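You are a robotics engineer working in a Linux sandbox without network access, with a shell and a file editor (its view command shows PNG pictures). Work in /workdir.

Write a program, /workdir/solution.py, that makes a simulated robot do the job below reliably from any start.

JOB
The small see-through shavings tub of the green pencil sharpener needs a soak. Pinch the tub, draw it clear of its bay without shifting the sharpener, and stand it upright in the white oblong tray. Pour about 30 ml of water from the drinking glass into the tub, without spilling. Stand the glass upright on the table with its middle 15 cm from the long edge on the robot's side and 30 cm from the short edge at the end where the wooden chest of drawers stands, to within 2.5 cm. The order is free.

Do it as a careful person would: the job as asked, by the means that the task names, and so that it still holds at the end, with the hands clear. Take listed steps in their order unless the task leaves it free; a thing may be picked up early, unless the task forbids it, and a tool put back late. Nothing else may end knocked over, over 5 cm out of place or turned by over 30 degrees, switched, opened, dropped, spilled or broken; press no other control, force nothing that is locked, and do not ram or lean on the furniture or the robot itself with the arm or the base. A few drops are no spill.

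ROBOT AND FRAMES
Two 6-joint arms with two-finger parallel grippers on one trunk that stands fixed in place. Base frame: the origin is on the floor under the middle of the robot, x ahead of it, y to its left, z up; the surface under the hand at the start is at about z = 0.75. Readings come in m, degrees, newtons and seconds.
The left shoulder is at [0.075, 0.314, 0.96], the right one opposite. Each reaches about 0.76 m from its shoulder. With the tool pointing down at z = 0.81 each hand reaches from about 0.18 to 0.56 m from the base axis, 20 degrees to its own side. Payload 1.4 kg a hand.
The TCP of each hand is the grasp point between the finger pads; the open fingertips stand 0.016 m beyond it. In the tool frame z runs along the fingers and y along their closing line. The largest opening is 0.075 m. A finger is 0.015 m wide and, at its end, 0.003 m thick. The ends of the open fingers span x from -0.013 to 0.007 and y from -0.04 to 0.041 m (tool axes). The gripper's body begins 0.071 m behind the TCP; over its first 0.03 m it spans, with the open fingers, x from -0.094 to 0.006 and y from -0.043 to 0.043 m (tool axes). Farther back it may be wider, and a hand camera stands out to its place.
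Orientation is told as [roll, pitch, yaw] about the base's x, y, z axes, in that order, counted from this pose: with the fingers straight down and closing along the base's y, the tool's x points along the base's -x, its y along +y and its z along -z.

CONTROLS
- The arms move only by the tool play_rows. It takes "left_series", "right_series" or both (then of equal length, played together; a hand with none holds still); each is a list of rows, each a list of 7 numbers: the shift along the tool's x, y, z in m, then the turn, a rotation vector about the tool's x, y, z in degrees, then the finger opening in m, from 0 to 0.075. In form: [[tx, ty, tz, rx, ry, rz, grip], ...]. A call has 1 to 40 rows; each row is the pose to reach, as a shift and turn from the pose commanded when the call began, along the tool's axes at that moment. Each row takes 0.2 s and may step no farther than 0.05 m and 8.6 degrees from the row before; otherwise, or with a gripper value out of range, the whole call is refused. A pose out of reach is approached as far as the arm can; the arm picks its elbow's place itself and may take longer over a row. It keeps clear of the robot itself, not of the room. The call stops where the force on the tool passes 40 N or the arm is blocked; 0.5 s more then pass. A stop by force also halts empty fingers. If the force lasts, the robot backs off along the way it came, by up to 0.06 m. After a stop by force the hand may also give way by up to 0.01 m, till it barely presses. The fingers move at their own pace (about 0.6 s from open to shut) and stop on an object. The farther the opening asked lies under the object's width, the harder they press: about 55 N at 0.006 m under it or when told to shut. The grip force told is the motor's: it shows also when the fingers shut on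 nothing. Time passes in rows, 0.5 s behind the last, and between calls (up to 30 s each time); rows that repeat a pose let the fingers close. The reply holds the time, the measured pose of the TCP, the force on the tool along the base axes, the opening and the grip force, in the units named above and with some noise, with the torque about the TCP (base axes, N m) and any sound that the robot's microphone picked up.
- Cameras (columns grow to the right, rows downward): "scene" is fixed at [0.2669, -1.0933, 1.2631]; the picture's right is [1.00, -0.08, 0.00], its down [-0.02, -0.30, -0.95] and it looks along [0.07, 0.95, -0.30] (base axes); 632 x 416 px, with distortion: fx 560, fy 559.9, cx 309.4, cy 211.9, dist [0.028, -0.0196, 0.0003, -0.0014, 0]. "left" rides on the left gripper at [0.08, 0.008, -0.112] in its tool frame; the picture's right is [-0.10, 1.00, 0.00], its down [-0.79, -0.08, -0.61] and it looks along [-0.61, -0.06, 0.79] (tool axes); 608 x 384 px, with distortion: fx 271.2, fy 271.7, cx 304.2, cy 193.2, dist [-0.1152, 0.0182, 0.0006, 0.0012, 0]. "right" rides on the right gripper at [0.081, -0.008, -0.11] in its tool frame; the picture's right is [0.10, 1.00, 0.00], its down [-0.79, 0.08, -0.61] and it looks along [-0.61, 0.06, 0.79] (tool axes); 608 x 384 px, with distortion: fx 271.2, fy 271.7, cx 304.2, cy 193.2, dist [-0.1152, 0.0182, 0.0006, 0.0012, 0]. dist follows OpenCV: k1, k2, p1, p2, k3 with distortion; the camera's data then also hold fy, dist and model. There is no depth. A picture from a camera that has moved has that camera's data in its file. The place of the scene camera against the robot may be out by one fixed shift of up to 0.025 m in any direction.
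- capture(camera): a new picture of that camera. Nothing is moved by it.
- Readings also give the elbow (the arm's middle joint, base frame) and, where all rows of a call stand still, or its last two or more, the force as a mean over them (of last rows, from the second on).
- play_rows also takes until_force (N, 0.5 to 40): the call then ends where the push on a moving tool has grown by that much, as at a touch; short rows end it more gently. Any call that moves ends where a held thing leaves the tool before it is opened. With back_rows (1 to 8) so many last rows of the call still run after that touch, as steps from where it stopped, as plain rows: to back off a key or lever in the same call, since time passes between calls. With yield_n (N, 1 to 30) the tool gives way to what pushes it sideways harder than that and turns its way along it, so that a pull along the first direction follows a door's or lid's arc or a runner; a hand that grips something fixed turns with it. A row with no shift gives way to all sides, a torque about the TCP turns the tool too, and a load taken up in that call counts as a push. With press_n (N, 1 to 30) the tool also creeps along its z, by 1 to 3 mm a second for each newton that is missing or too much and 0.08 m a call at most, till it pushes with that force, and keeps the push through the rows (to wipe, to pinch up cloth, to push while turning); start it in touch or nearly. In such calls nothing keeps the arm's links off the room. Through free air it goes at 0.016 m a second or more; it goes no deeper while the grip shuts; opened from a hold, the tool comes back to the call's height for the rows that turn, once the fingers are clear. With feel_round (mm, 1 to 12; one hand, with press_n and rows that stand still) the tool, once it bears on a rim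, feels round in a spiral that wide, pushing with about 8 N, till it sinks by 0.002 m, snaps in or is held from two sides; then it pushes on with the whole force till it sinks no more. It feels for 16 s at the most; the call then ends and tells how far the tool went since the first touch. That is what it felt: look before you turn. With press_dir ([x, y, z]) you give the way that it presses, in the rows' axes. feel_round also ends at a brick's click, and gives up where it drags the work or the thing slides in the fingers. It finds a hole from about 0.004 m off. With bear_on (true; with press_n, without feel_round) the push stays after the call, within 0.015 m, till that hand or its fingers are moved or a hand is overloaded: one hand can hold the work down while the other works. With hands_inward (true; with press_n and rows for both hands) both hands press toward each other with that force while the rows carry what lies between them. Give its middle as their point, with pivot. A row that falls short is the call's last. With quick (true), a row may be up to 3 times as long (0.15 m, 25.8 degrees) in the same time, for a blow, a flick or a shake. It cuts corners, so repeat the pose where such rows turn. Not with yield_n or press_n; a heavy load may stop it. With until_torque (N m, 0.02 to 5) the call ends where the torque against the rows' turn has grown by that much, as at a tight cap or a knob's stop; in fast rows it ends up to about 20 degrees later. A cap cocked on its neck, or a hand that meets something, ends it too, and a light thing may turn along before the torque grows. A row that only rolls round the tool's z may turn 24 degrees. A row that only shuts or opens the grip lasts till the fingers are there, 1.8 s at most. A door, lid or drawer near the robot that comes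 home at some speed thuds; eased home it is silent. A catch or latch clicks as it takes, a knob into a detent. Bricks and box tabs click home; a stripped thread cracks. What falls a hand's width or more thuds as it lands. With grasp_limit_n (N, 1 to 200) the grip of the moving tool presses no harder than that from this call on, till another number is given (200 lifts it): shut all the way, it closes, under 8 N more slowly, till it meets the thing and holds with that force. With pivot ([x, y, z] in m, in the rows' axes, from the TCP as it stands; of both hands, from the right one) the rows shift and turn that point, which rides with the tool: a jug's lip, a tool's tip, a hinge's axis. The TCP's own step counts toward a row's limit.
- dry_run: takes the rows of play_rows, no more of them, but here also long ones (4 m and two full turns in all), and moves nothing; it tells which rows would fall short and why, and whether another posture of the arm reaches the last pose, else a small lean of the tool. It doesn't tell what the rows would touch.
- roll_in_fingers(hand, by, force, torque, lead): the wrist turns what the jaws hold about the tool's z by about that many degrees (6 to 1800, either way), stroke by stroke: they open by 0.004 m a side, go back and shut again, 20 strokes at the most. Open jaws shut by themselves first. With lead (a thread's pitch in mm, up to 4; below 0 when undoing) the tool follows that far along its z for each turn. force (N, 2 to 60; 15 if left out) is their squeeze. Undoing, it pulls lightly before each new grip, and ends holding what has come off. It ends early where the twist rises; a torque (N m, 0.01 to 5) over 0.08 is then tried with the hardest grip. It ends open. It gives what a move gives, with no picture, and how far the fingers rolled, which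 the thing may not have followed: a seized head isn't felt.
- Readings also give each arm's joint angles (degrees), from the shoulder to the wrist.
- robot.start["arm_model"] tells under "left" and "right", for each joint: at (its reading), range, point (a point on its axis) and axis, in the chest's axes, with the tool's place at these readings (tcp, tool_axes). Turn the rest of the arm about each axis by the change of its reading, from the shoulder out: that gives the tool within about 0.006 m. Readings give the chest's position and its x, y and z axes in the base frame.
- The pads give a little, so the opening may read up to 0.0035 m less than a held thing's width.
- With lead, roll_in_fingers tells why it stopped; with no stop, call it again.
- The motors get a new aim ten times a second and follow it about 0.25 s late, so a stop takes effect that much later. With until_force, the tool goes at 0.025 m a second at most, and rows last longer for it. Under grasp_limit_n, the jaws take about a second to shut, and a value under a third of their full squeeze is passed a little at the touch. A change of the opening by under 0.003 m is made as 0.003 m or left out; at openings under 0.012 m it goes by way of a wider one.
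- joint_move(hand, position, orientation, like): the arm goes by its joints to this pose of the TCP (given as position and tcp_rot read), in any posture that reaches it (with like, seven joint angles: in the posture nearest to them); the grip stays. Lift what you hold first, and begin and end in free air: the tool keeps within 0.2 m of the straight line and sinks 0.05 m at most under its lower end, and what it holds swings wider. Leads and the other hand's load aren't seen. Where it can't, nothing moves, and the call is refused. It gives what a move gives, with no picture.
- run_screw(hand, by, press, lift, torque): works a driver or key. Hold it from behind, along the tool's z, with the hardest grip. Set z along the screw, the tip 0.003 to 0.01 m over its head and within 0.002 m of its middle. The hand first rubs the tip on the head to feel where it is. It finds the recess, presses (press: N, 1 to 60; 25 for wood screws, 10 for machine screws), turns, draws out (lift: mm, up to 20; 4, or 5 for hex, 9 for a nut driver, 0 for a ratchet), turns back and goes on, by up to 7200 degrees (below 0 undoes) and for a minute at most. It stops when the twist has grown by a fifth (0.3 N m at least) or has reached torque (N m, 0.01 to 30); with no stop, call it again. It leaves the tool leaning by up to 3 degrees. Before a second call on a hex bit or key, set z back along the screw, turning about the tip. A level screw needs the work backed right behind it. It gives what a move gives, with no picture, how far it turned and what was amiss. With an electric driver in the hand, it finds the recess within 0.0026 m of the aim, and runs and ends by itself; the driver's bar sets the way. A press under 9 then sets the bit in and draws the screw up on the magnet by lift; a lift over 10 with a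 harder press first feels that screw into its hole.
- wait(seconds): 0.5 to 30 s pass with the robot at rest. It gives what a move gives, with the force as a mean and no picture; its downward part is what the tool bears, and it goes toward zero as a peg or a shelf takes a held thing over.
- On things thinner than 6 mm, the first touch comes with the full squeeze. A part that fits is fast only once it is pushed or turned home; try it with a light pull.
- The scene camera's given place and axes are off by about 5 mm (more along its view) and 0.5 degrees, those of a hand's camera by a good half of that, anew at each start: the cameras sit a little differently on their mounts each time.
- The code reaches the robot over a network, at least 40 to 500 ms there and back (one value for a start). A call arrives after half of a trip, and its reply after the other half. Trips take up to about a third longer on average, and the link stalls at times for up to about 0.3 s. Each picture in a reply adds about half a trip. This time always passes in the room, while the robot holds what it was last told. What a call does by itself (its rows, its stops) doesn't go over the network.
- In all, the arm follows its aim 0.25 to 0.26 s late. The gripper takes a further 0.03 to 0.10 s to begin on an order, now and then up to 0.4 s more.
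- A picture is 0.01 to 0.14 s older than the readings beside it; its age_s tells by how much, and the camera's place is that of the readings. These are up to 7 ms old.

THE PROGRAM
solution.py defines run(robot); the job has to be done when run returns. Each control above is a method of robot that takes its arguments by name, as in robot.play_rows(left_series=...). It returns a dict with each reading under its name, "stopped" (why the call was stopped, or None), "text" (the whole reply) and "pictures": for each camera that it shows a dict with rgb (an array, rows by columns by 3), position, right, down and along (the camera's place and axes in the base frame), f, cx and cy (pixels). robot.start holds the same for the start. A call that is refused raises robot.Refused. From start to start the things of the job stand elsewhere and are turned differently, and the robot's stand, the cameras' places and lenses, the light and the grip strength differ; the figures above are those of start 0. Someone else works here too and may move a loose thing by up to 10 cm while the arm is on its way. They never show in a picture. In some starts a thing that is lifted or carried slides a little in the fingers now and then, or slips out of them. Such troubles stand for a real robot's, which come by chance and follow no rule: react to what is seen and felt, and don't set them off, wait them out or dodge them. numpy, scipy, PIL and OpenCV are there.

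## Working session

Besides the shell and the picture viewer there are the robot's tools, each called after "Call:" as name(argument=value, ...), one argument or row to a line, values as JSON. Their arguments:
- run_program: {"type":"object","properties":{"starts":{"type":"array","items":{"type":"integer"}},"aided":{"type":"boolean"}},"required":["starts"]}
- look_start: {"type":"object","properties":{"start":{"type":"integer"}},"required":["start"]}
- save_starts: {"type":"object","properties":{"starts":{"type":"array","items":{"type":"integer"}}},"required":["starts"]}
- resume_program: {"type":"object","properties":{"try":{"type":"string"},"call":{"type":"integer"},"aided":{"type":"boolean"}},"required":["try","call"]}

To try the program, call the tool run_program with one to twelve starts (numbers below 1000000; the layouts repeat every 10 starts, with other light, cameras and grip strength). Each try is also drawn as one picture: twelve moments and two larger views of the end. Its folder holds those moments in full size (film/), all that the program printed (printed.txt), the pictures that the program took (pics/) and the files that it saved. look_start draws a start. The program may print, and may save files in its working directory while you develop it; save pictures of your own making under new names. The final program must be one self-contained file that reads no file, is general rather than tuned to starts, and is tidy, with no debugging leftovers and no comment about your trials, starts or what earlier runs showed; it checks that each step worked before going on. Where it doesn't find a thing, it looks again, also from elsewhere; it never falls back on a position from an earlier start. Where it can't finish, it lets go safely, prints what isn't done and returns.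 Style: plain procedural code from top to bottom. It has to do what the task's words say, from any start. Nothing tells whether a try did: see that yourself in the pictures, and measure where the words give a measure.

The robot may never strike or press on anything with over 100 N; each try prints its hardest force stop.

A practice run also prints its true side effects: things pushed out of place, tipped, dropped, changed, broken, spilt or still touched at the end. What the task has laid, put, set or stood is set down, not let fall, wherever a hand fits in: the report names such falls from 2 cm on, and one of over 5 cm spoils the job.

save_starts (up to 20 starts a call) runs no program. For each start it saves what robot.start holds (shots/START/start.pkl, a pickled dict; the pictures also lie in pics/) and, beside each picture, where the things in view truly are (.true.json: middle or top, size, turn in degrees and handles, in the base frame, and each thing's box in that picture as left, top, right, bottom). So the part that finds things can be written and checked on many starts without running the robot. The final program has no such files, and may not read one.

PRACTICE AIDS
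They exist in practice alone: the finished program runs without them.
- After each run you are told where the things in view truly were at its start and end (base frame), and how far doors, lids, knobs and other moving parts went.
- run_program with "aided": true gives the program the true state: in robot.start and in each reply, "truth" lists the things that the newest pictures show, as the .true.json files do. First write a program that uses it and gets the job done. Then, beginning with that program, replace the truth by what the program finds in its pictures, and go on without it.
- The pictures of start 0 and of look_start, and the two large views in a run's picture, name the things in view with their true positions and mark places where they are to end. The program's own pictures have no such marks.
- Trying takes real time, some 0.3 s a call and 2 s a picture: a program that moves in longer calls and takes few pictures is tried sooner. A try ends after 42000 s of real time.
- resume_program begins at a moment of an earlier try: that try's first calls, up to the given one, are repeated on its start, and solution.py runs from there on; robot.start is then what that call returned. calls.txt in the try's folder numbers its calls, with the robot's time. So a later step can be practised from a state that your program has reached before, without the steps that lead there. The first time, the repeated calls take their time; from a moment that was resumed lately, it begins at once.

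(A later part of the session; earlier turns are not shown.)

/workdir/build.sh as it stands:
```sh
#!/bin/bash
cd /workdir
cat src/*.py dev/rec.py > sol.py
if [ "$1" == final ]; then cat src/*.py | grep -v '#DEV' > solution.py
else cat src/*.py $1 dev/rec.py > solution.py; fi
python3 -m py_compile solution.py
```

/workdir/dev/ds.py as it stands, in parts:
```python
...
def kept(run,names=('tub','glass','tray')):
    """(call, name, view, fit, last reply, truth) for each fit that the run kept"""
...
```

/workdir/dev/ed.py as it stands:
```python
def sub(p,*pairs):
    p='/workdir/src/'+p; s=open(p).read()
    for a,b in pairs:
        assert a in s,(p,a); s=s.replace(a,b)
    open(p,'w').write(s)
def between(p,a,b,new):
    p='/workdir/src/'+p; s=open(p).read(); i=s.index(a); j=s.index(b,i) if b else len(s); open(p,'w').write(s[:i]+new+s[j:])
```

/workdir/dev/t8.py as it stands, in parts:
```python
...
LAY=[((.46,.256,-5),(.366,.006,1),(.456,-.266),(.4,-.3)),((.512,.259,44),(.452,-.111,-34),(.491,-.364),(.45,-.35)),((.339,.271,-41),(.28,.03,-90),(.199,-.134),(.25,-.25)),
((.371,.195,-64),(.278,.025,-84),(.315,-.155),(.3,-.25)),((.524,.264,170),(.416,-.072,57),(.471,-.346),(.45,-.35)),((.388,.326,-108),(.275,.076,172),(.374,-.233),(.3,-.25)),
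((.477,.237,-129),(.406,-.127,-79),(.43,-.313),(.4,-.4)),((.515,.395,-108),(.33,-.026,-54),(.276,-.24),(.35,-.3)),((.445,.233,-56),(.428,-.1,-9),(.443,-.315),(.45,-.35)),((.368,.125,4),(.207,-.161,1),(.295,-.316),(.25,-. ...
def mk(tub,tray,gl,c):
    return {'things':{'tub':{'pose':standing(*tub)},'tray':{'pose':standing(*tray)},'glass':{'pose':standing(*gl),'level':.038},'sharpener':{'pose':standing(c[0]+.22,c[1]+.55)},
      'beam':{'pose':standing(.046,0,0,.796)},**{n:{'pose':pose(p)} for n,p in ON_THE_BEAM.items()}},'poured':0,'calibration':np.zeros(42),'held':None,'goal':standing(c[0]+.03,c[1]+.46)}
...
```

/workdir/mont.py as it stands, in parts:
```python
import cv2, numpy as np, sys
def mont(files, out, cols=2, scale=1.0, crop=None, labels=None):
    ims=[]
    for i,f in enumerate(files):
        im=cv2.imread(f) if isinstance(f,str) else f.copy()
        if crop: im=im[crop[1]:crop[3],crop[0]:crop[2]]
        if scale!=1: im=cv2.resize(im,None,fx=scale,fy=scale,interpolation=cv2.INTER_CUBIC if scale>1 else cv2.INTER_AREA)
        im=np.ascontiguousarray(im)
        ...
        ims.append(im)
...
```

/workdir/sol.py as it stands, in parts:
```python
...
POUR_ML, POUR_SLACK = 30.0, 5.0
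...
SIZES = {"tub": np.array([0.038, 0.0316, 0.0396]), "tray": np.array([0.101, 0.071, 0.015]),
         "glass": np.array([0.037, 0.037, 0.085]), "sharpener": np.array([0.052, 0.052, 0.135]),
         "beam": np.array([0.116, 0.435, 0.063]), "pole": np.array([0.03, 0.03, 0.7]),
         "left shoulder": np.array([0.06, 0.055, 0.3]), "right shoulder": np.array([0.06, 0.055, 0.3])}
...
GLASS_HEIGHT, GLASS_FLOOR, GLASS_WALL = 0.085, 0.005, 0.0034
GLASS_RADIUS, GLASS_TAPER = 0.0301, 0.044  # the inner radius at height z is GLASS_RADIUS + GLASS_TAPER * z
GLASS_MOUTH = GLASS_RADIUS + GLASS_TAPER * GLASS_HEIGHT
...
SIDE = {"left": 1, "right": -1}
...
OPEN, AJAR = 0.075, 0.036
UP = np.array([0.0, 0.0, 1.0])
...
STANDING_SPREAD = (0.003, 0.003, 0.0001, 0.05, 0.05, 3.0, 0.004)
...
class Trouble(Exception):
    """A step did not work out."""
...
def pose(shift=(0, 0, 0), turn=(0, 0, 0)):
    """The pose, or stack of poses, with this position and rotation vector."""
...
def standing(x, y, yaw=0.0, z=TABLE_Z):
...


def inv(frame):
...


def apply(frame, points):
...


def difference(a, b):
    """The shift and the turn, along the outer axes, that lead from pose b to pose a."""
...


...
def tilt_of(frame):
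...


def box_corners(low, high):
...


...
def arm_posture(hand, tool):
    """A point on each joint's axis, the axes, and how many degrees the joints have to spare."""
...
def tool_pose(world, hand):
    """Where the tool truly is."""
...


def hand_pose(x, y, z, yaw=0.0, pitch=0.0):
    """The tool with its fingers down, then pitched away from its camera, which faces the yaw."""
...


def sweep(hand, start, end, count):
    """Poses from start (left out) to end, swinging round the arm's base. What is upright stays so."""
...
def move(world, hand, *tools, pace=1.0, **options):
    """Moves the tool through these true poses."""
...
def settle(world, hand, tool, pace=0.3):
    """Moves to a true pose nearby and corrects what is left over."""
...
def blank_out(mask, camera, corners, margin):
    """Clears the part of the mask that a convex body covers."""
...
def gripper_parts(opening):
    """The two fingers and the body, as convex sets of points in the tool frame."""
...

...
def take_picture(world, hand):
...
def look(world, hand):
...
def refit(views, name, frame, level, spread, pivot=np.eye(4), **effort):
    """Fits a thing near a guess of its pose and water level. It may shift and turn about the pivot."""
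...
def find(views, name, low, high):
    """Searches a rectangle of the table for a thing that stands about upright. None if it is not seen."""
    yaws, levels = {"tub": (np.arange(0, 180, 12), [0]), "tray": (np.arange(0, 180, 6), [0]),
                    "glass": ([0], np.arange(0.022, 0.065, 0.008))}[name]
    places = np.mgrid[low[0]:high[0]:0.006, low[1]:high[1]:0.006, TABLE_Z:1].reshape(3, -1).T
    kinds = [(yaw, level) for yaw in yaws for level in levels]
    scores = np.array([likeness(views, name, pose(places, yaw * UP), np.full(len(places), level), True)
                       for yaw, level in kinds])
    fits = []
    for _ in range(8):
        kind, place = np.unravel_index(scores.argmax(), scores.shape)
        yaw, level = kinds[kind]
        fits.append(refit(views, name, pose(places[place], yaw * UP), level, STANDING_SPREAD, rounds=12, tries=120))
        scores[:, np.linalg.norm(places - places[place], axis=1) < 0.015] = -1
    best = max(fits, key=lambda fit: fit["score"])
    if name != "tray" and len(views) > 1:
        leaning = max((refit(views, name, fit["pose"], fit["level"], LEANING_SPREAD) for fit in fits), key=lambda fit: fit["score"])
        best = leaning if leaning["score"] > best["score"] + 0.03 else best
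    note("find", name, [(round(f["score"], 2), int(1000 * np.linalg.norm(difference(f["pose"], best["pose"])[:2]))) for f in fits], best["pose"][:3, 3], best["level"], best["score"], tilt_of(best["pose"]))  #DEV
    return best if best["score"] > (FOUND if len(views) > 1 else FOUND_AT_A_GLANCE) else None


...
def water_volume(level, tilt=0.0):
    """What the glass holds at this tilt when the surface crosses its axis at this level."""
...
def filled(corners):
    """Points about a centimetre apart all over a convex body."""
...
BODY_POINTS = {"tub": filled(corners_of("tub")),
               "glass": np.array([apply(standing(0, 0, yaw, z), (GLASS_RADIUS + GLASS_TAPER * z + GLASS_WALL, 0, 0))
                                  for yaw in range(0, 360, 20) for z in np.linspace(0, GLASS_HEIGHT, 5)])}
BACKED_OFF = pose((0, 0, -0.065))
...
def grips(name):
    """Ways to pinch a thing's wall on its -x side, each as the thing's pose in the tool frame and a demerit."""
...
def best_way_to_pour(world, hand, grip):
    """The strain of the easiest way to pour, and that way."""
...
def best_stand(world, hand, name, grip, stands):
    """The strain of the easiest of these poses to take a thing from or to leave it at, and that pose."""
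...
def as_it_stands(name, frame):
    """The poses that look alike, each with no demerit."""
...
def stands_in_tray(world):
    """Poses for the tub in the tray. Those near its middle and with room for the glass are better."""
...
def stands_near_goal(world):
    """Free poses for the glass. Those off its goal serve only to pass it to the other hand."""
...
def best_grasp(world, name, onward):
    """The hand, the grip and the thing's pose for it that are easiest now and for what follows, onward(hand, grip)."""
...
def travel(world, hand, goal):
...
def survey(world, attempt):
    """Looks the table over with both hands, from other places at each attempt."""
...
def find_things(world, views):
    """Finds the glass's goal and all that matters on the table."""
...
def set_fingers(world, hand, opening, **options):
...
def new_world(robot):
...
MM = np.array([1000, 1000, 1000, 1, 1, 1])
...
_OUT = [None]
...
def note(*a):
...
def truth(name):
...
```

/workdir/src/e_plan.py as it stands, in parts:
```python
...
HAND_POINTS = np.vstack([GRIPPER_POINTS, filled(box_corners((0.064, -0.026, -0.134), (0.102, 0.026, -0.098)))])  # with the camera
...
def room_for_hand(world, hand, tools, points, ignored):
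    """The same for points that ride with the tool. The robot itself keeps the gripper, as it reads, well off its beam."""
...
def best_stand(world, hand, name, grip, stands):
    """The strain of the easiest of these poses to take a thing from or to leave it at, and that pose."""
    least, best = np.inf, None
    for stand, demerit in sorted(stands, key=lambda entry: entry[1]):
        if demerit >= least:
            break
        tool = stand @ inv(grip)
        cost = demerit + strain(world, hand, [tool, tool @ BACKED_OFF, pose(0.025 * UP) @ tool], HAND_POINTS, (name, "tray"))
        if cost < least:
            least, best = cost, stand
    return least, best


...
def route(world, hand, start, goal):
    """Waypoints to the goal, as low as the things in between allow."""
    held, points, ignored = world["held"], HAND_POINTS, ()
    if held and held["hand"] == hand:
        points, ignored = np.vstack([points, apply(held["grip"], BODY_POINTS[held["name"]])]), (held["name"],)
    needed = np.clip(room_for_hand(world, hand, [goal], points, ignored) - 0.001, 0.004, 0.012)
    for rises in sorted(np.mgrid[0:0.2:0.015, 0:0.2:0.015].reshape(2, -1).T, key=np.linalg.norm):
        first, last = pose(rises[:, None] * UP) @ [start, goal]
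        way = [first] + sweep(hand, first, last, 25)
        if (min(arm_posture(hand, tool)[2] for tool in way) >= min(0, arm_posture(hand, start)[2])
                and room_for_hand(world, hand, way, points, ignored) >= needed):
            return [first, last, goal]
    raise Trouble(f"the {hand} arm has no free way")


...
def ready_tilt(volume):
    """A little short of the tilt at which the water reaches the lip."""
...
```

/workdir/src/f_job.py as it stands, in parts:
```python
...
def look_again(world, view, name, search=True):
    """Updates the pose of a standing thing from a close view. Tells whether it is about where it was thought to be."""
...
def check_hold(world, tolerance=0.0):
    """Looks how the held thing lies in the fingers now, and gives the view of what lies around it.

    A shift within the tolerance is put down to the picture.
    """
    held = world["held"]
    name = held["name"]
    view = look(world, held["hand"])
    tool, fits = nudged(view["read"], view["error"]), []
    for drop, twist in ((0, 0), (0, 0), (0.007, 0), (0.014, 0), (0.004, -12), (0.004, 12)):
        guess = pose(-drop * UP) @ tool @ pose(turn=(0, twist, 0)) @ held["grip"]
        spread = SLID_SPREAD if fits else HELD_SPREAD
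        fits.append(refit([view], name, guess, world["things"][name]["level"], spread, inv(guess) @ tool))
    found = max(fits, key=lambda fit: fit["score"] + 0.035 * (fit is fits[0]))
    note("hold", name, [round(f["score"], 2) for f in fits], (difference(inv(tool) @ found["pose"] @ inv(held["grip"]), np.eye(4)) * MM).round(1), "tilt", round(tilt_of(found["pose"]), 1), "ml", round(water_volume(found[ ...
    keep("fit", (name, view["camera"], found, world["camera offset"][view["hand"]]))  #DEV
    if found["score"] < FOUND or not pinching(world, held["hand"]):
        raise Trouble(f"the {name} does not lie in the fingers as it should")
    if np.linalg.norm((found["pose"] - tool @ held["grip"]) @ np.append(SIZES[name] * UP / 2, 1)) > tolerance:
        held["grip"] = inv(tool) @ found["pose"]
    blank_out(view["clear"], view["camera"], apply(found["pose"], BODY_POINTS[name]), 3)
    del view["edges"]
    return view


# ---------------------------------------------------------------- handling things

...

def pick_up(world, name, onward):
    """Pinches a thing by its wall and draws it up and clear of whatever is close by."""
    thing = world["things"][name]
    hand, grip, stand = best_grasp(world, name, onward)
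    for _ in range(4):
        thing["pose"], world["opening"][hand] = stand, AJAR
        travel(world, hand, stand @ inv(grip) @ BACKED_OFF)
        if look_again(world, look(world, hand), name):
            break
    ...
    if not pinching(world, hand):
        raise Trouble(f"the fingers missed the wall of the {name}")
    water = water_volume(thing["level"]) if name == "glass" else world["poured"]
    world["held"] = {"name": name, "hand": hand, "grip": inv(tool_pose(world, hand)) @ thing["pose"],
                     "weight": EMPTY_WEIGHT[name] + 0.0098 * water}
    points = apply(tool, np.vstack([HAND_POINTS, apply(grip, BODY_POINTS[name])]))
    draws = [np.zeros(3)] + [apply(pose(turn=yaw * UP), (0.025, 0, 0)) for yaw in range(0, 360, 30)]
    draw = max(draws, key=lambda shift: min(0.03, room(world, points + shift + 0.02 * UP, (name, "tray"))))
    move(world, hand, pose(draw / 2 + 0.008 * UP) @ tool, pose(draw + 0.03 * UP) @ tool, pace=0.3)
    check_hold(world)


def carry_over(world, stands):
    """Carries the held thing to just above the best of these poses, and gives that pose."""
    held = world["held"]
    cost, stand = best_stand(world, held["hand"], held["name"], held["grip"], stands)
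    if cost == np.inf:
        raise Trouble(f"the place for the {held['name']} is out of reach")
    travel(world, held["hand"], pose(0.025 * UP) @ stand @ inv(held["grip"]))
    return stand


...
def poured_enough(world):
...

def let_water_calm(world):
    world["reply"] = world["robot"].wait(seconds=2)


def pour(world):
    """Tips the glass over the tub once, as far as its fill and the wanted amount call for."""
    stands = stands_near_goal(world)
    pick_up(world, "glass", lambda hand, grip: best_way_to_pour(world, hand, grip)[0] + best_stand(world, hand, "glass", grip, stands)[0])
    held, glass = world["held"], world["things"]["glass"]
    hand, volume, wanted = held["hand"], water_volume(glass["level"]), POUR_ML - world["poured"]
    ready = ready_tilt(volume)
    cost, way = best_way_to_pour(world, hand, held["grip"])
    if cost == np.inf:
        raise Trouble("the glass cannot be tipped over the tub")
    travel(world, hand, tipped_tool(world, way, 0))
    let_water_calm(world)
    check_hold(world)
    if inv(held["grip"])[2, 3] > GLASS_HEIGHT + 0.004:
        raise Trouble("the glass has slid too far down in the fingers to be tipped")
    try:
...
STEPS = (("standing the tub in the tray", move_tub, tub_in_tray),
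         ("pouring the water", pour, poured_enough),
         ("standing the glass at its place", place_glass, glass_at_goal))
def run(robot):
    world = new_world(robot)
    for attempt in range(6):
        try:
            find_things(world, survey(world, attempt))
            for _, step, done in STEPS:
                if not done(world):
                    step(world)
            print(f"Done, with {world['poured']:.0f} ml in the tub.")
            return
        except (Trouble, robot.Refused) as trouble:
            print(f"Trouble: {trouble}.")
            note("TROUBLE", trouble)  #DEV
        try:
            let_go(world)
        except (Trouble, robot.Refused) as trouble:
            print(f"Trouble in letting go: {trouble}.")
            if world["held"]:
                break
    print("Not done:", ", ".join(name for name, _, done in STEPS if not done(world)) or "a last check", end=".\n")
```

View /workdir/runs/022_start15/film.png

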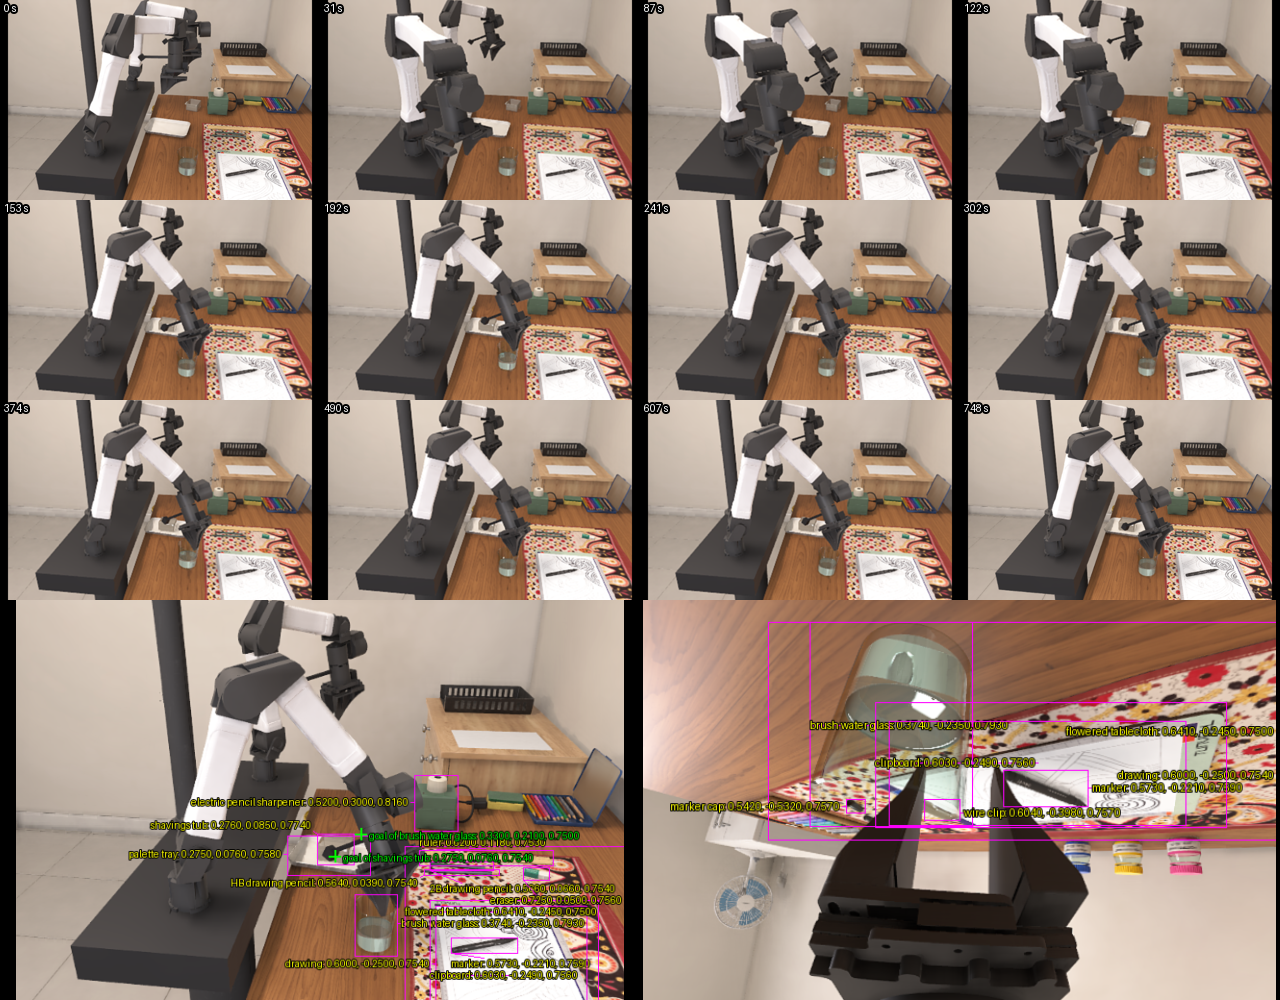

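```bash
cd /workdir/dev; cat > t21.py <<'EOF'
from t8 import *
og=sol.grips; G0,H0=sol.GRIPPER_POINTS,sol.HAND_POINTS
GP=np.vstack([filled(part) for part in gripper_parts(OPEN) + [box_corners((-0.08, -0.036, -0.2), (-0.008, 0.036, -0.13))]])
HP=np.vstack([GP, filled(box_corners((0.064, -0.026, -0.134), (0.102, 0.026, -0.098)))])
sol.grips=lambda n: og(n) if n=='tub' else [(inv(hand_pose(0,0,.042,yaw,p)),0) for yaw in (-90,90,180) for p in (-25,-35,-45,-60)]
sol._OUT[0]=None
for k,l in enumerate(LAY):
    w=mk(*l); sol.GRIPPER_POINTS,sol.HAND_POINTS=G0,H0
    st=stands_in_tray(w)
    h,g,s=best_grasp(w,'tub',lambda h,g:best_stand(w,h,'tub',g,st)[0]); w['things']['tub']['pose']=best_stand(w,h,'tub',g,st)[1]
    sol.GRIPPER_POINTS,sol.HAND_POINTS=GP,HP; ng=stands_near_goal(w); out=[]
    for h in SIDE:
        for (g,_),lab in zip(sol.grips('glass'),[(y,p) for y in (-90,90,180) for p in (-25,-35,-45,-60)]):
            a=best_stand(w,h,'glass',g,as_it_stands('glass',w['things']['glass']['pose']))[0]
            if a<np.inf:
                b=best_way_to_pour(w,h,g)[0]; c=best_stand(w,h,'glass',g,ng)[0]; out.append((round(a+b+c,1),h[0],lab,round(a,1),round(b,1),round(c,1)))
    print(k,sorted(out)[:3])
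EOF
python3 t21.py
```

```text
0 [(3.4, 'r', (90, -45), 0.3, 1.6, 1.5), (3.4, 'r', (180, -45), 0.3, 1.6, 1.5), (3.5, 'r', (-90, -45), 0.3, 1.7, 1.5)]
1 [(3.8, 'r', (180, -60), 0.6, 1.5, 1.8), (4.0, 'r', (-90, -60), 0.6, 1.7, 1.8), (4.1, 'r', (180, -45), 0.4, 1.4, 2.3)]
2 [(5.2, 'r', (90, -25), 2.5, 1.5, 1.2), (5.9, 'r', (180, -25), 2.5, 2.2, 1.2), (6.7, 'r', (180, -35), 3.9, 1.6, 1.3)]
3 [(2.5, 'l', (180, -45), 0.7, 1.4, 0.4), (2.6, 'l', (180, -35), 0.7, 1.4, 0.4), (2.7, 'l', (180, -60), 0.7, 1.4, 0.6)]
4 [(3.7, 'r', (180, -60), 0.5, 1.4, 1.8), (3.9, 'r', (90, -60), 0.5, 1.6, 1.8), (4.1, 'r', (-90, -60), 0.5, 1.8, 1.8)]
5 [(4.8, 'r', (90, -35), 0.3, 1.5, 3.0), (4.9, 'r', (90, -25), 0.3, 1.7, 2.9), (5.2, 'r', (180, -35), 0.3, 1.9, 3.0)]
6 [(2.4, 'r', (180, -25), 0.4, 1.4, 0.7), (2.5, 'r', (180, -35), 0.4, 1.4, 0.7), (2.6, 'r', (-90, -35), 0.4, 1.5, 0.7)]
7 [(2.9, 'r', (180, -45), 0.6, 1.4, 0.9), (3.0, 'r', (180, -35), 0.5, 1.5, 1.0), (3.1, 'r', (90, -35), 0.5, 1.6, 1.0)]
8 [(3.8, 'r', (180, -60), 0.5, 1.5, 1.8), (4.0, 'r', (-90, -60), 0.5, 1.7, 1.8), (4.0, 'r', (180, -45), 0.4, 1.4, 2.3)]
9 [(2.8, 'r', (180, -60), 0.8, 1.4, 0.7), (2.9, 'r', (90, -25), 0.5, 1.8, 0.5), (3.0, 'r', (180, -45), 0.6, 1.8, 0.6)]
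```

```bash
cd /workdir; cat > dev/p16.py <<'EOF'

CASES = [("body", -45, .042, 200), ("rim", 15, .009, 200), ("body", -35, .042, 30), ("rim", 20, .022, 200)] * 9
def probe(robot):
    world = new_world(robot); hand = "right"
    find_things(world, survey(world, 0))
    G = lambda: truth("brush water glass")
    c0 = np.array(G()["centre"]); p0 = world["things"]["glass"]["pose"][:3, 3].copy()
    def state():
        return np.r_[apply(inv(tool_pose(world, hand) @ world["held"]["grip"]), G()["centre"]) * 1000, world["reply"][hand + "_grip_width"] * 1000, G()["tilt"]]
    out = {}
    for case in CASES:
        kind, pitch, z, force = case
        if kind == "rim":
            grip = inv(pose((-GLASS_MOUTH - 0.0005, 0, GLASS_HEIGHT - z), (0, -np.degrees(GLASS_TAPER), 0)) @ hand_pose(0, 0, 0, -90, pitch))
        else:
            grip = inv(hand_pose(0, 0, z, 180, pitch))
        opening = world["opening"][hand] = AJAR if kind == "rim" else OPEN
        c = np.array(G()["centre"])
        if G()["tilt"] > 3 or np.linalg.norm(c - c0) > .08: print("lost"); break
        world["things"]["glass"]["pose"] = standing(*(p0 + c - c0)[:2])
        cost, stand = best_stand(world, hand, "glass", grip, as_it_stands("glass", world["things"]["glass"]["pose"]))
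        if stand is None: continue
        tool = stand @ inv(grip)
        travel(world, hand, tool @ BACKED_OFF)
        if case not in out: look(world, hand)
        settle(world, hand, tool @ pose((0, 0, -0.04)))
        move(world, hand, tool, pace=.3)
        if case not in out: look(world, hand)
        pushed = np.linalg.norm(np.array(G()["centre"]) - c) * 1000
        set_fingers(world, hand, 0.0, grasp_limit_n=force)
        world["held"] = {"name": "glass", "hand": hand, "grip": inv(tool_pose(world, hand)) @ stand, "weight": 2.6}
        g = world["held"]["grip"]; S = [state()]
        try:
            move(world, hand, pose(0.008 * UP) @ tool, pose(0.03 * UP) @ tool, pace=0.3); S.append(state())
            if case not in out: take_picture(world, hand)
            move(world, hand, pose(0.03 * UP) @ stand @ pose(turn=8 * UP) @ inv(g), pose(0.03 * UP) @ stand @ pose(turn=-8 * UP) @ inv(g), pose(0.03 * UP) @ tool, pace=0.6); S.append(state())
            back = pose((c0 - c) * (1, 1, 0) - min(0, S[-1][2] - S[0][2] + 3) / 1000 * UP) @ tool
            move(world, hand, pose(0.008 * UP) @ back, pose(-0.002 * UP) @ back, pace=.2)
            world["held"] = None
            move(world, hand, pose(-0.002 * UP) @ back, pace=0.1)
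            res = "%.0f/%d" % (np.linalg.norm((S[-1] - S[0])[:3]), S[-1][4])
            note("case", case, "pushed", pushed, S[0], S[-1])
        except Trouble as e:
            res = "OUT" if "left the tool" in str(e) else "STOP"; world["held"] = None
        set_fingers(world, hand, opening)
        move(world, hand, tool_pose(world, hand) @ BACKED_OFF, pace=.4)
        out.setdefault(case, []).append(res)
    for k, v in out.items(): print(k, *v)
EOF
./build.sh dev/p16.py
```

```text
(no output)
```

Call:
run_program(
  starts=[15,8,11],
  aided=true,
)

```text
start 15: the program ran to its end; ended at 938 s after 414 calls; force stops 0; side effects: none; picture: runs/024_start15/film.png
truly, at the start (base frame, m): shavings tub middle [0.388, 0.326, 0.77], turned -108.0 degrees; palette top [0.275, 0.076, 0.754], turned 172.0 degrees; brush water glass middle [0.374, -0.233, 0.793], turned 3.0 degrees; front table edge top [0.3, -0.25, 0.75], turned -90.0 degrees; palette tray middle [0.275, 0.076, 0.758], turned 172.0 degrees; electric pencil sharpener middle [0.52, 0.3, 0.816], turned -90.0 degrees; electric pencil sharpener cord middle [0.601, 0.355, 0.791]; HB drawing pencil middle [0.564, 0.039, 0.754], turned -103.0 degrees; 2B drawing pencil middle [0.566, 0.066, 0.754], turned -105.0 degrees; electric pencil sharpener plug middle [0.649, 0.38, 0.771], turned -90.0 degrees; ruler middle [0.62, 0.118, 0.753], turned 1.0 degrees; marker middle [0.573, -0.221, 0.759], turned -82.0 degrees
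truly, at the end (base frame, m): shavings tub middle [0.388, 0.326, 0.77], turned -108.0 degrees; palette top [0.275, 0.076, 0.754], turned 172.0 degrees; brush water glass middle [0.378, -0.227, 0.793], turned -72.0 degrees; front table edge top [0.3, -0.25, 0.75], turned -90.0 degrees; marker middle [0.573, -0.221, 0.759], turned -82.0 degrees; drawing middle [0.6, -0.25, 0.754], its own corners [[0.495, -0.101, 0.754], [0.495, -0.398, 0.754], [0.705, -0.399, 0.754], [0.705, -0.102, 0.754]], 100% lying open; clipboard middle [0.603, -0.249, 0.756], turned -90.0 degrees; wire clip middle [0.604, -0.398, 0.757], turned to 0.3 degrees (shut 0.0, open 48.0); flowered tablecloth middle [0.641, -0.245, 0.75], its own corners [[0.438, 0.157, 0.751], [0.438, -0.642, 0.751], [0.848, -0.644, 0.751], [0.848, 0.155, 0.751]], 100% lying open; marker cap middle [0.542, -0.532, 0.757], turned -141.0 degrees; HB drawing pencil middle [0.564, 0.039, 0.754], turned -103.0 degrees; palette tray middle [0.275, 0.076, 0.758], turned 172.0 degrees; 2B drawing pencil middle [0.566, 0.066, 0.754], turned -105.0 degrees; electric pencil sharpener middle [0.52, 0.3, 0.816], turned -90.0 degrees; marker middle [0.665, -0.592, 0.756], turned -31.0 degrees; electric pencil sharpener cord middle [0.601, 0.355, 0.791]
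truly, parts that move: wire clip turns from 0 (shut) to 48 (open) degrees: 0.3 at the start, 0.3 to 0.3 on the way, 0.3 at the end
('body', -45, 0.042, 200) 1/0 1/1 0/0 0/1 1/3 1/1 2/2 1/1 1/0
('rim', 15, 0.009, 200) 1/3 1/2 4/5 0/3 1/2 2/3 23/4 1/3 1/3
('body', -35, 0.042, 30) 24/1 1/0 1/0 1/3 1/0 1/0 1/0 1/0 1/0
('rim', 20, 0.022, 200) 1/4 0/4 1/4 1/5 2/4 29/2 1/5 1/4 1/4

start 8: the program ran to its end; ended at 953 s after 428 calls; force stops 0; side effects: none; picture: runs/024_start8/film.png
truly, at the start (base frame, m): shavings tub middle [0.445, 0.233, 0.77], turned -56.0 degrees; palette top [0.428, -0.1, 0.754], turned -9.0 degrees; brush water glass middle [0.443, -0.315, 0.793], turned -119.0 degrees; front table edge top [0.45, -0.35, 0.75], turned -90.0 degrees; palette tray middle [0.428, -0.1, 0.758], turned -9.0 degrees
truly, at the end (base frame, m): shavings tub middle [0.445, 0.233, 0.77], turned -56.0 degrees; palette top [0.428, -0.1, 0.754], turned -9.0 degrees; brush water glass middle [0.444, -0.314, 0.793], turned 148.0 degrees; front table edge top [0.45, -0.35, 0.75], turned -90.0 degrees; palette tray middle [0.428, -0.1, 0.758], turned -9.0 degrees; marker middle [0.723, -0.321, 0.759], turned -82.0 degrees; drawing middle [0.75, -0.35, 0.754], its own corners [[0.645, -0.202, 0.754], [0.645, -0.499, 0.754], [0.855, -0.499, 0.754], [0.855, -0.202, 0.754]], 100% lying open; clipboard middle [0.753, -0.35, 0.756], turned -90.0 degrees; wire clip middle [0.754, -0.498, 0.757], turned to 0.3 degrees (shut 0.0, open 48.0); flowered tablecloth middle [0.791, -0.345, 0.75], its own corners [[0.588, 0.057, 0.751], [0.588, -0.742, 0.751], [0.998, -0.745, 0.751], [0.998, 0.055, 0.751]], 100% lying open; marker cap middle [0.692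, -0.632, 0.757], turned -141.0 degrees; HB drawing pencil middle [0.714, -0.061, 0.754], turned -103.0 degrees; 2B drawing pencil middle [0.716, -0.035, 0.754], turned -105.0 degrees
truly, parts that move: wire clip turns from 0 (shut) to 48 (open) degrees: 0.3 at the start, 0.3 to 0.3 on the way, 0.3 at the end
('body', -45, 0.042, 200) 2/0 2/0 1/0 2/0 1/0 1/1 3/1 1/0 3/1
('rim', 15, 0.009, 200) 1/3 3/3 1/3 1/2 1/2 21/3 4/4 1/3 2/2
('body', -35, 0.042, 30) 2/1 3/0 2/0 1/1 24/1 2/0 2/1 3/0 3/0
('rim', 20, 0.022, 200) 1/4 27/1 1/4 33/1 4/4 18/1 2/4 1/3 2/4

start 11: the program ran to its end; ended at 948 s after 425 calls; force stops 0; side effects: none; picture: runs/024_start11/film.png
truly, at the start (base frame, m): shavings tub middle [0.512, 0.259, 0.77], turned 44.0 degrees; palette top [0.452, -0.111, 0.754], turned -34.0 degrees; brush water glass middle [0.491, -0.364, 0.793], turned -54.0 degrees; front table edge top [0.45, -0.35, 0.75], turned -90.0 degrees; palette tray middle [0.452, -0.111, 0.758], turned -34.0 degrees
truly, at the end (base frame, m): shavings tub middle [0.512, 0.259, 0.77], turned 44.0 degrees; palette top [0.452, -0.111, 0.754], turned -34.0 degrees; brush water glass middle [0.496, -0.364, 0.793], turned -155.0 degrees; front table edge top [0.45, -0.35, 0.75], turned -90.0 degrees; marker middle [0.723, -0.321, 0.759], turned -82.0 degrees; palette tray middle [0.452, -0.111, 0.758], turned -34.0 degrees; drawing middle [0.75, -0.35, 0.754], its own corners [[0.645, -0.202, 0.754], [0.645, -0.499, 0.754], [0.855, -0.499, 0.754], [0.855, -0.202, 0.754]], 100% lying open; clipboard middle [0.753, -0.35, 0.756], turned -90.0 degrees; wire clip middle [0.754, -0.498, 0.757], turned to 0.3 degrees (shut 0.0, open 48.0); flowered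 tablecloth middle [0.791, -0.345, 0.75], its own corners [[0.588, 0.057, 0.751], [0.588, -0.742, 0.751], [0.998, -0.745, 0.751], [0.998, 0.055, 0.751]], 100% lying open; marker cap middle [0.692, -0.632, 0.757], turned -141.0 degrees; HB drawing pencil middle [0.714, -0.061, 0.754], turned -103.0 degrees
truly, parts that move: wire clip turns from 0 (shut) to 48 (open) degrees: 0.3 at the start, 0.3 to 0.3 on the way, 0.3 at the end
('body', -45, 0.042, 200) 2/0 3/0 3/0 3/0 3/2 3/0 32/0 4/0 4/0
('rim', 15, 0.009, 200) 1/2 2/3 2/3 1/3 16/3 1/4 1/2 2/2 19/1
('body', -35, 0.042, 30) 2/0 2/0 2/0 30/0 2/0 28/1 2/3 25/1 1/1
('rim', 20, 0.022, 200) 1/5 1/5 2/4 6/4 27/3 1/5 25/3 18/1 2/4
```

```bash
cd /workdir; cd dev; python3 - <<'EOF'
from ed import *
sub('e_plan.py',('''    needed = np.clip(room_for_hand(world, hand, [goal], points, ignored) - 0.001, 0.004, 0.012)
    for rises in sorted(np.mgrid[0:0.2:0.015, 0:0.2:0.015].reshape(2, -1).T, key=np.linalg.norm):
        first, last = pose(rises[:, None] * UP) @ [start, goal]
        way = [first] + sweep(hand, first, last, 25)
        if (min(arm_posture(hand, tool)[2] for tool in way) >= min(0, arm_posture(hand, start)[2])
                and room_for_hand(world, hand, way, points, ignored) >= needed):
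            return [first, last, goal]
''','''    for needed in np.clip(room_for_hand(world, hand, [goal], points, ignored) - 0.001, 0.004, (0.018, 0.008)):
        for rises in sorted(np.mgrid[0:0.2:0.015, 0:0.2:0.015].reshape(2, -1).T, key=np.linalg.norm):
            first, last = pose(rises[:, None] * UP) @ [start, goal]
            way = [first] + sweep(hand, first, last, 25)
            if (min(arm_posture(hand, tool)[2] for tool in way) >= min(0, arm_posture(hand, start)[2])
                    and room_for_hand(world, hand, way, points, ignored) >= needed):
                return [first, last, goal]
'''))
sub('f_job.py',
('((0, 0), (0, 0), (0.007, 0), (0.014, 0), (0.004, -12), (0.004, 12))','((0, 0), (0, 0), (0.008, 0), (0.016, 0), (0.024, 0), (0.004, -12), (0.004, 12))'),
('''def pick_up(world, name, onward):''','''def check_firm_hold(world):
    """Makes sure that the held thing does not hang by the very tips of the fingers."""
    check_hold(world)
    name = world["held"]["name"]
    if inv(world["held"]["grip"])[2, 3] > SIZES[name][2] + 0.004:
        raise Trouble(f"the {name} has slid too far down in the fingers")


def pick_up(world, name, onward):'''),
('''pose(draw + 0.03 * UP) @ tool, pace=0.3)
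    check_hold(world)''','''pose(draw + 0.04 * UP) @ tool, pace=0.3)
    check_firm_hold(world)'''),
('''    check_hold(world)
    if inv(held["grip"])[2, 3] > GLASS_HEIGHT + 0.004:
        raise Trouble("the glass has slid too far down in the fingers to be tipped")
''','''    check_firm_hold(world)
'''),
('''    hand, volume, wanted = held["hand"], water_volume(glass["level"]), POUR_ML - world["poured"]
    ready = ready_tilt(volume)
''','''    hand, volume = held["hand"], water_volume(glass["level"])
    world["poured"] = world.get("full", volume) - volume
    if poured_enough(world):
        return
    ready, wanted = ready_tilt(volume), POUR_ML - world["poured"]
'''),
('pose(0.025 * UP) @ stand @ inv(held["grip"])','pose(0.03 * UP) @ stand @ inv(held["grip"])'),
('range(6):\n        try:\n            find_things','range(8):\n        try:\n            find_things'),
)
sub('e_plan.py',('pose(0.025 * UP) @ tool], HAND_POINTS','pose(0.03 * UP) @ tool], HAND_POINTS'))
EOF
cd ..; ./build.sh; grep -h 'again tub' runs/01[1236]_*/say.txt | awk '{printf "%.2f\n",$4}' | sort -n | head -20 | tr '\n' ' '; echo; grep -h 'again glass' runs/01[1236]_*/say.txt | awk '{printf "%.2f\n",$4}' | sort -n | head -10 | tr '\n' ' '; echo; grep -h 'again tray' runs/01[1236]_*/say.txt | awk '{printf "%.2f\n",$4}' | sort -n | head -10 | tr '\n' ' '; head -5 dev/t16.py dev/t17.py
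```

```text
0.07 0.12 0.22 0.23 0.27 0.33 0.34 0.36 0.38 0.38 0.38 0.38 0.38 0.39 0.39 0.39 0.40 0.40 0.40 0.40 
0.39 0.40 0.42 0.42 0.42 0.43 0.43 0.44 0.44 0.44 
0.44 0.45 0.47 0.58 0.60 0.61 0.66 0.68 0.69 0.69 ==> dev/t16.py <==
from hd import *
import time
def fit_held(view,name,tool,grip,level):
    expected=tool@grip; fits=[]
    levels=level+np.arange(-0.018,0.008,0.001)

==> dev/t17.py <==
from t8 import *
w=mk(*LAY[9]); w['things']['tub']['pose']=w['things']['tray']['pose']@standing(.035,0,0,.004)
for h in SIDE:
  for g,_ in grips('glass'):
    out=[]
```

```bash
cd /workdir; grep 'again tub' runs/01[1236]_*/say.txt | awk '$4<0.385' | cut -c1-110; cd dev; cat > t22.py <<'EOF'
# false scores of the tub at wrong places in views where search is off (after set-down; tilted view)
from ds import *
rng=np.random.default_rng(0)
for run in sorted(glob.glob('/workdir/runs/016_*')):
    K=[k for k in kept(run,('tub',))]
    k,name,v,f,last,t=K[-1]
    G=[g for g in kept(run,('glass',)) if g[0]==k][0]
    blank_out(v['clear'],v['camera'],apply(G[3]['pose'],BODY_POINTS['glass']),3)
    out=[]
    for d in (.012,.02,.03,.05,.08):
        s=[]
        for a in range(0,360,45):
            r=refit([v],'tub',pose(apply(pose(turn=a*UP),(d,0,0)))@f['pose'],0,STANDING_SPREAD)
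            if np.linalg.norm(difference(r['pose'],f['pose'])[:3])>.006: s.append(r['score'])
        out.append('%.2f/%.2f(%d)'%(np.median(s),max(s),len(s)) if s else '-')
    print(run[-8:],k,'true %.2f'%f['score'],*out)
EOF
python3 t22.py
```

```text
runs/011_start9/say.txt:[46] again tub 0.3773 [ 1.8 -1.1 -0.1  0.  -0.  -1.1] -0.0299
runs/012_start5/say.txt:[61] again tub 0.376 [-0.5 -0.2  0.  -0.   0.   0.6] -0.0307
runs/012_start6/say.txt:[26] again tub 0.2202 [ 9.6  7.8  0.   0.  -0.   2.1] -0.0001
runs/012_start6/say.txt:[59] again tub 0.3415 [-0.4  1.  -0.  -0.  -0.   0.9] -0.0295
runs/013_start11/say.txt:[41] again tub 0.3774 [ 1.5  2.7 -0.   0.   0.   0.2] -0.0301
runs/013_start4/say.txt:[26] again tub 0.118 [ 7.1  5.3  0.  -0.   0.   2.7] 0.0001
runs/016_start11/say.txt:[26] again tub 0.2261 [-0.9  9.6 -0.  -0.  -0.  -2. ] 0.0001
runs/016_start11/say.txt:[60] again tub 0.3849 [-0.7  1.9 -0.1 -0.  -0.  -1.4] 0.0
runs/016_start12/say.txt:[26] again tub 0.0685 [ 4.4  5.1  0.   0.   0.  -1. ] -0.0001
runs/016_start15/say.txt:[44] again tub 0.3614 [ 1.1  2.  -0.1 -0.   0.  -0.1] -0.0002
runs/016_start19/say.txt:[61] again tub 0.2663 [ 0.8  0.6 -0.  -0.   0.   1. ] 0.0022
runs/016_start6/say.txt:[59] again tub 0.3342 [-0.   1.2 -0.  -0.  -0.   0.1] 0.0006
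runs/016_start9/say.txt:[43] again tub 0.3783 [-1.  -1.2 -0.1  0.   0.  -1.9] 0.0
_start11 60 true 0.38 - 0.17/0.22(8) 0.11/0.22(8) 0.10/0.28(8) 0.11/0.26(8)
_start12 85 true 0.41 - 0.20/0.23(8) 0.10/0.18(8) 0.06/0.15(8) 0.10/0.18(8)
_start13 158 true 0.48 0.21/0.21(1) 0.30/0.30(8) 0.20/0.30(8) 0.07/0.33(8) 0.11/0.22(8)
_start15 60 true 0.42 0.23/0.23(1) 0.20/0.23(6) 0.12/0.21(8) 0.11/0.18(8) 0.16/0.27(8)
_start19 61 true 0.27 - 0.15/0.19(7) 0.11/0.15(8) 0.05/0.14(8) 0.07/0.12(8)
6_start6 59 true 0.33 - 0.14/0.23(6) 0.10/0.21(8) 0.09/0.20(8) 0.12/0.19(8)
6_start8 106 true 0.39 0.19/0.19(1) 0.18/0.20(8) 0.15/0.20(8) 0.14/0.31(8) 0.16/0.28(8)
6_start9 59 true 0.40 - 0.19/0.21(8) 0.11/0.20(8) 0.10/0.30(8) 0.13/0.29(8)
```

```bash
cd /workdir; cd dev; cat > t22.py <<'EOF'
from ds import *
import sol
for run in sorted(glob.glob('/workdir/runs/016_*')):
    K=[k for k in kept(run,('tub',))]
    k,name,v,f,last,t=K[-1]
    G=[g for g in kept(run,('glass',)) if g[0]<=k][-2:]
    V=[]
    for g in G:
        v=g[2]; blank_out(v['clear'],v['camera'],apply(g[3]['pose'],BODY_POINTS['glass']),3); V.append(v)
    tr=[refit(vs,'tub',f['pose'],0,STANDING_SPREAD) for vs in (V[:1],V[1:],V)]
    out=[]
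    for d in (.012,.02,.03,.05,.08):
        s=[]
        for a in range(0,360,45):
            r=refit(V,'tub',pose(apply(pose(turn=a*UP),(d,0,0)))@f['pose'],0,STANDING_SPREAD)
            if np.linalg.norm(difference(r['pose'],f['pose'])[:3])>.006: s.append(r['score'])
        out.append('%.2f/%.2f'%(np.median(s),max(s)) if s else '-')
    sol.FOUND=0; b=find(V,'tub',f['pose'][:2,3]-.12,f['pose'][:2,3]+.12)
    print(run[-8:],'true',*['%.2f'%x['score'] for x in tr],(difference(tr[0]['pose'],tr[1]['pose'])*MM).round(1)[[0,1,5]],'|',*out,'| search %.2f'%b['score'],(difference(b['pose'],f['pose'])*MM).round(0)[:3])
EOF
python3 t22.py
```

```text
_start11 true 0.33 0.39 0.38 [0.6 0.8 0.6] | - 0.17/0.22 0.11/0.22 0.13/0.25 0.10/0.16 | search 0.46 [-0.  0. -2.]
_start12 true 0.40 0.41 0.43 [ 1.2 -0.7  4.1] | - 0.20/0.21 0.11/0.15 0.06/0.10 0.10/0.20 | search 0.49 [-1. -2. -4.]
_start13 true 0.34 0.48 0.41 [-0.6 -1.3 -0.4] | 0.20/0.23 0.22/0.24 0.12/0.23 0.05/0.17 0.08/0.34 | search 0.47 [ 1. -2. -2.]
_start15 true 0.34 0.42 0.40 [0.4 1.2 0.7] | - 0.17/0.19 0.10/0.19 0.09/0.29 0.13/0.21 | search 0.44 [ 0.  0. -0.]
_start19 true 0.31 0.27 0.31 [ 0.3 -0.9  0.5] | - 0.15/0.22 0.12/0.15 0.05/0.13 0.07/0.12 | search 0.38 [  9. 115. -10.]
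6_start6 true 0.42 0.33 0.39 [-0.1 -0.8 -0.5] | - 0.17/0.21 0.14/0.21 0.08/0.18 0.09/0.17 | search 0.43 [-0. -1. -0.]
6_start8 true 0.40 0.39 0.40 [ 0.2 -2.3 -1.4] | 0.16/0.16 0.15/0.18 0.10/0.19 0.11/0.23 0.13/0.23 | search 0.44 [ 2.  0. -1.]
6_start9 true 0.36 0.40 0.41 [ 1.2 -0.1  2. ] | - 0.19/0.21 0.14/0.21 0.09/0.22 0.10/0.25 | search 0.44 [-0. -2. -1.]
```

```bash
cd /workdir/dev; python3 - <<'EOF'
from ed import *
sub('f_job.py',
('''    """Makes sure that the held thing does not hang by the very tips of the fingers."""
    check_hold(world)
    name = world["held"]["name"]
''','''    """The same, and makes sure that the held thing does not hang by the very tips of the fingers."""
    view, name = check_hold(world), world["held"]["name"]
'''),
('''has slid too far down in the fingers")
''','''has slid too far down in the fingers")
    return view
'''),
('''    let_water_calm(world)
    check_firm_hold(world)
''','''    let_water_calm(world)
    look_again(world, check_firm_hold(world), "tub", search=False)
'''))
s=open('/workdir/src/f_job.py').read()
i=s.index('def check_firm_hold'); j=s.index('def pick_up'); blk=s[i:j]; s=s[:i]+s[j:]
k=s.index('# ---------------------------------------------------------------- handling things'); s=s[:k]+blk+s[k:]
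open('/workdir/src/f_job.py','w').write(s)
EOF
cat > p17.py <<'EOF'

_run = run
def probe(robot):
    W = []; nw = new_world
    globals()["new_world"] = lambda r: (W.append(nw(r)), W[0])[1]
    _run(robot); world = W[0]
    before = {n: world["things"][n]["pose"][:3, 3] - world["goal"][:3, 3] for n in ("tub", "tray", "glass")}
    find_things(world, survey(world, 1))
    print("resurvey", [(n, round(world["things"][n]["score"], 2), int(1000 * np.linalg.norm(world["things"][n]["pose"][:3, 3] - world["goal"][:3, 3] - p)), round(tilt_of(world["things"][n]["pose"]), 1)) for n, p in before.items()], [bool(d(world)) for _, _, d in STEPS], round(world["full"] - water_volume(world["things"]["glass"]["level"]), 1))
EOF
cd ..; ./build.sh dev/p17.py
```

```text
(no output)
```

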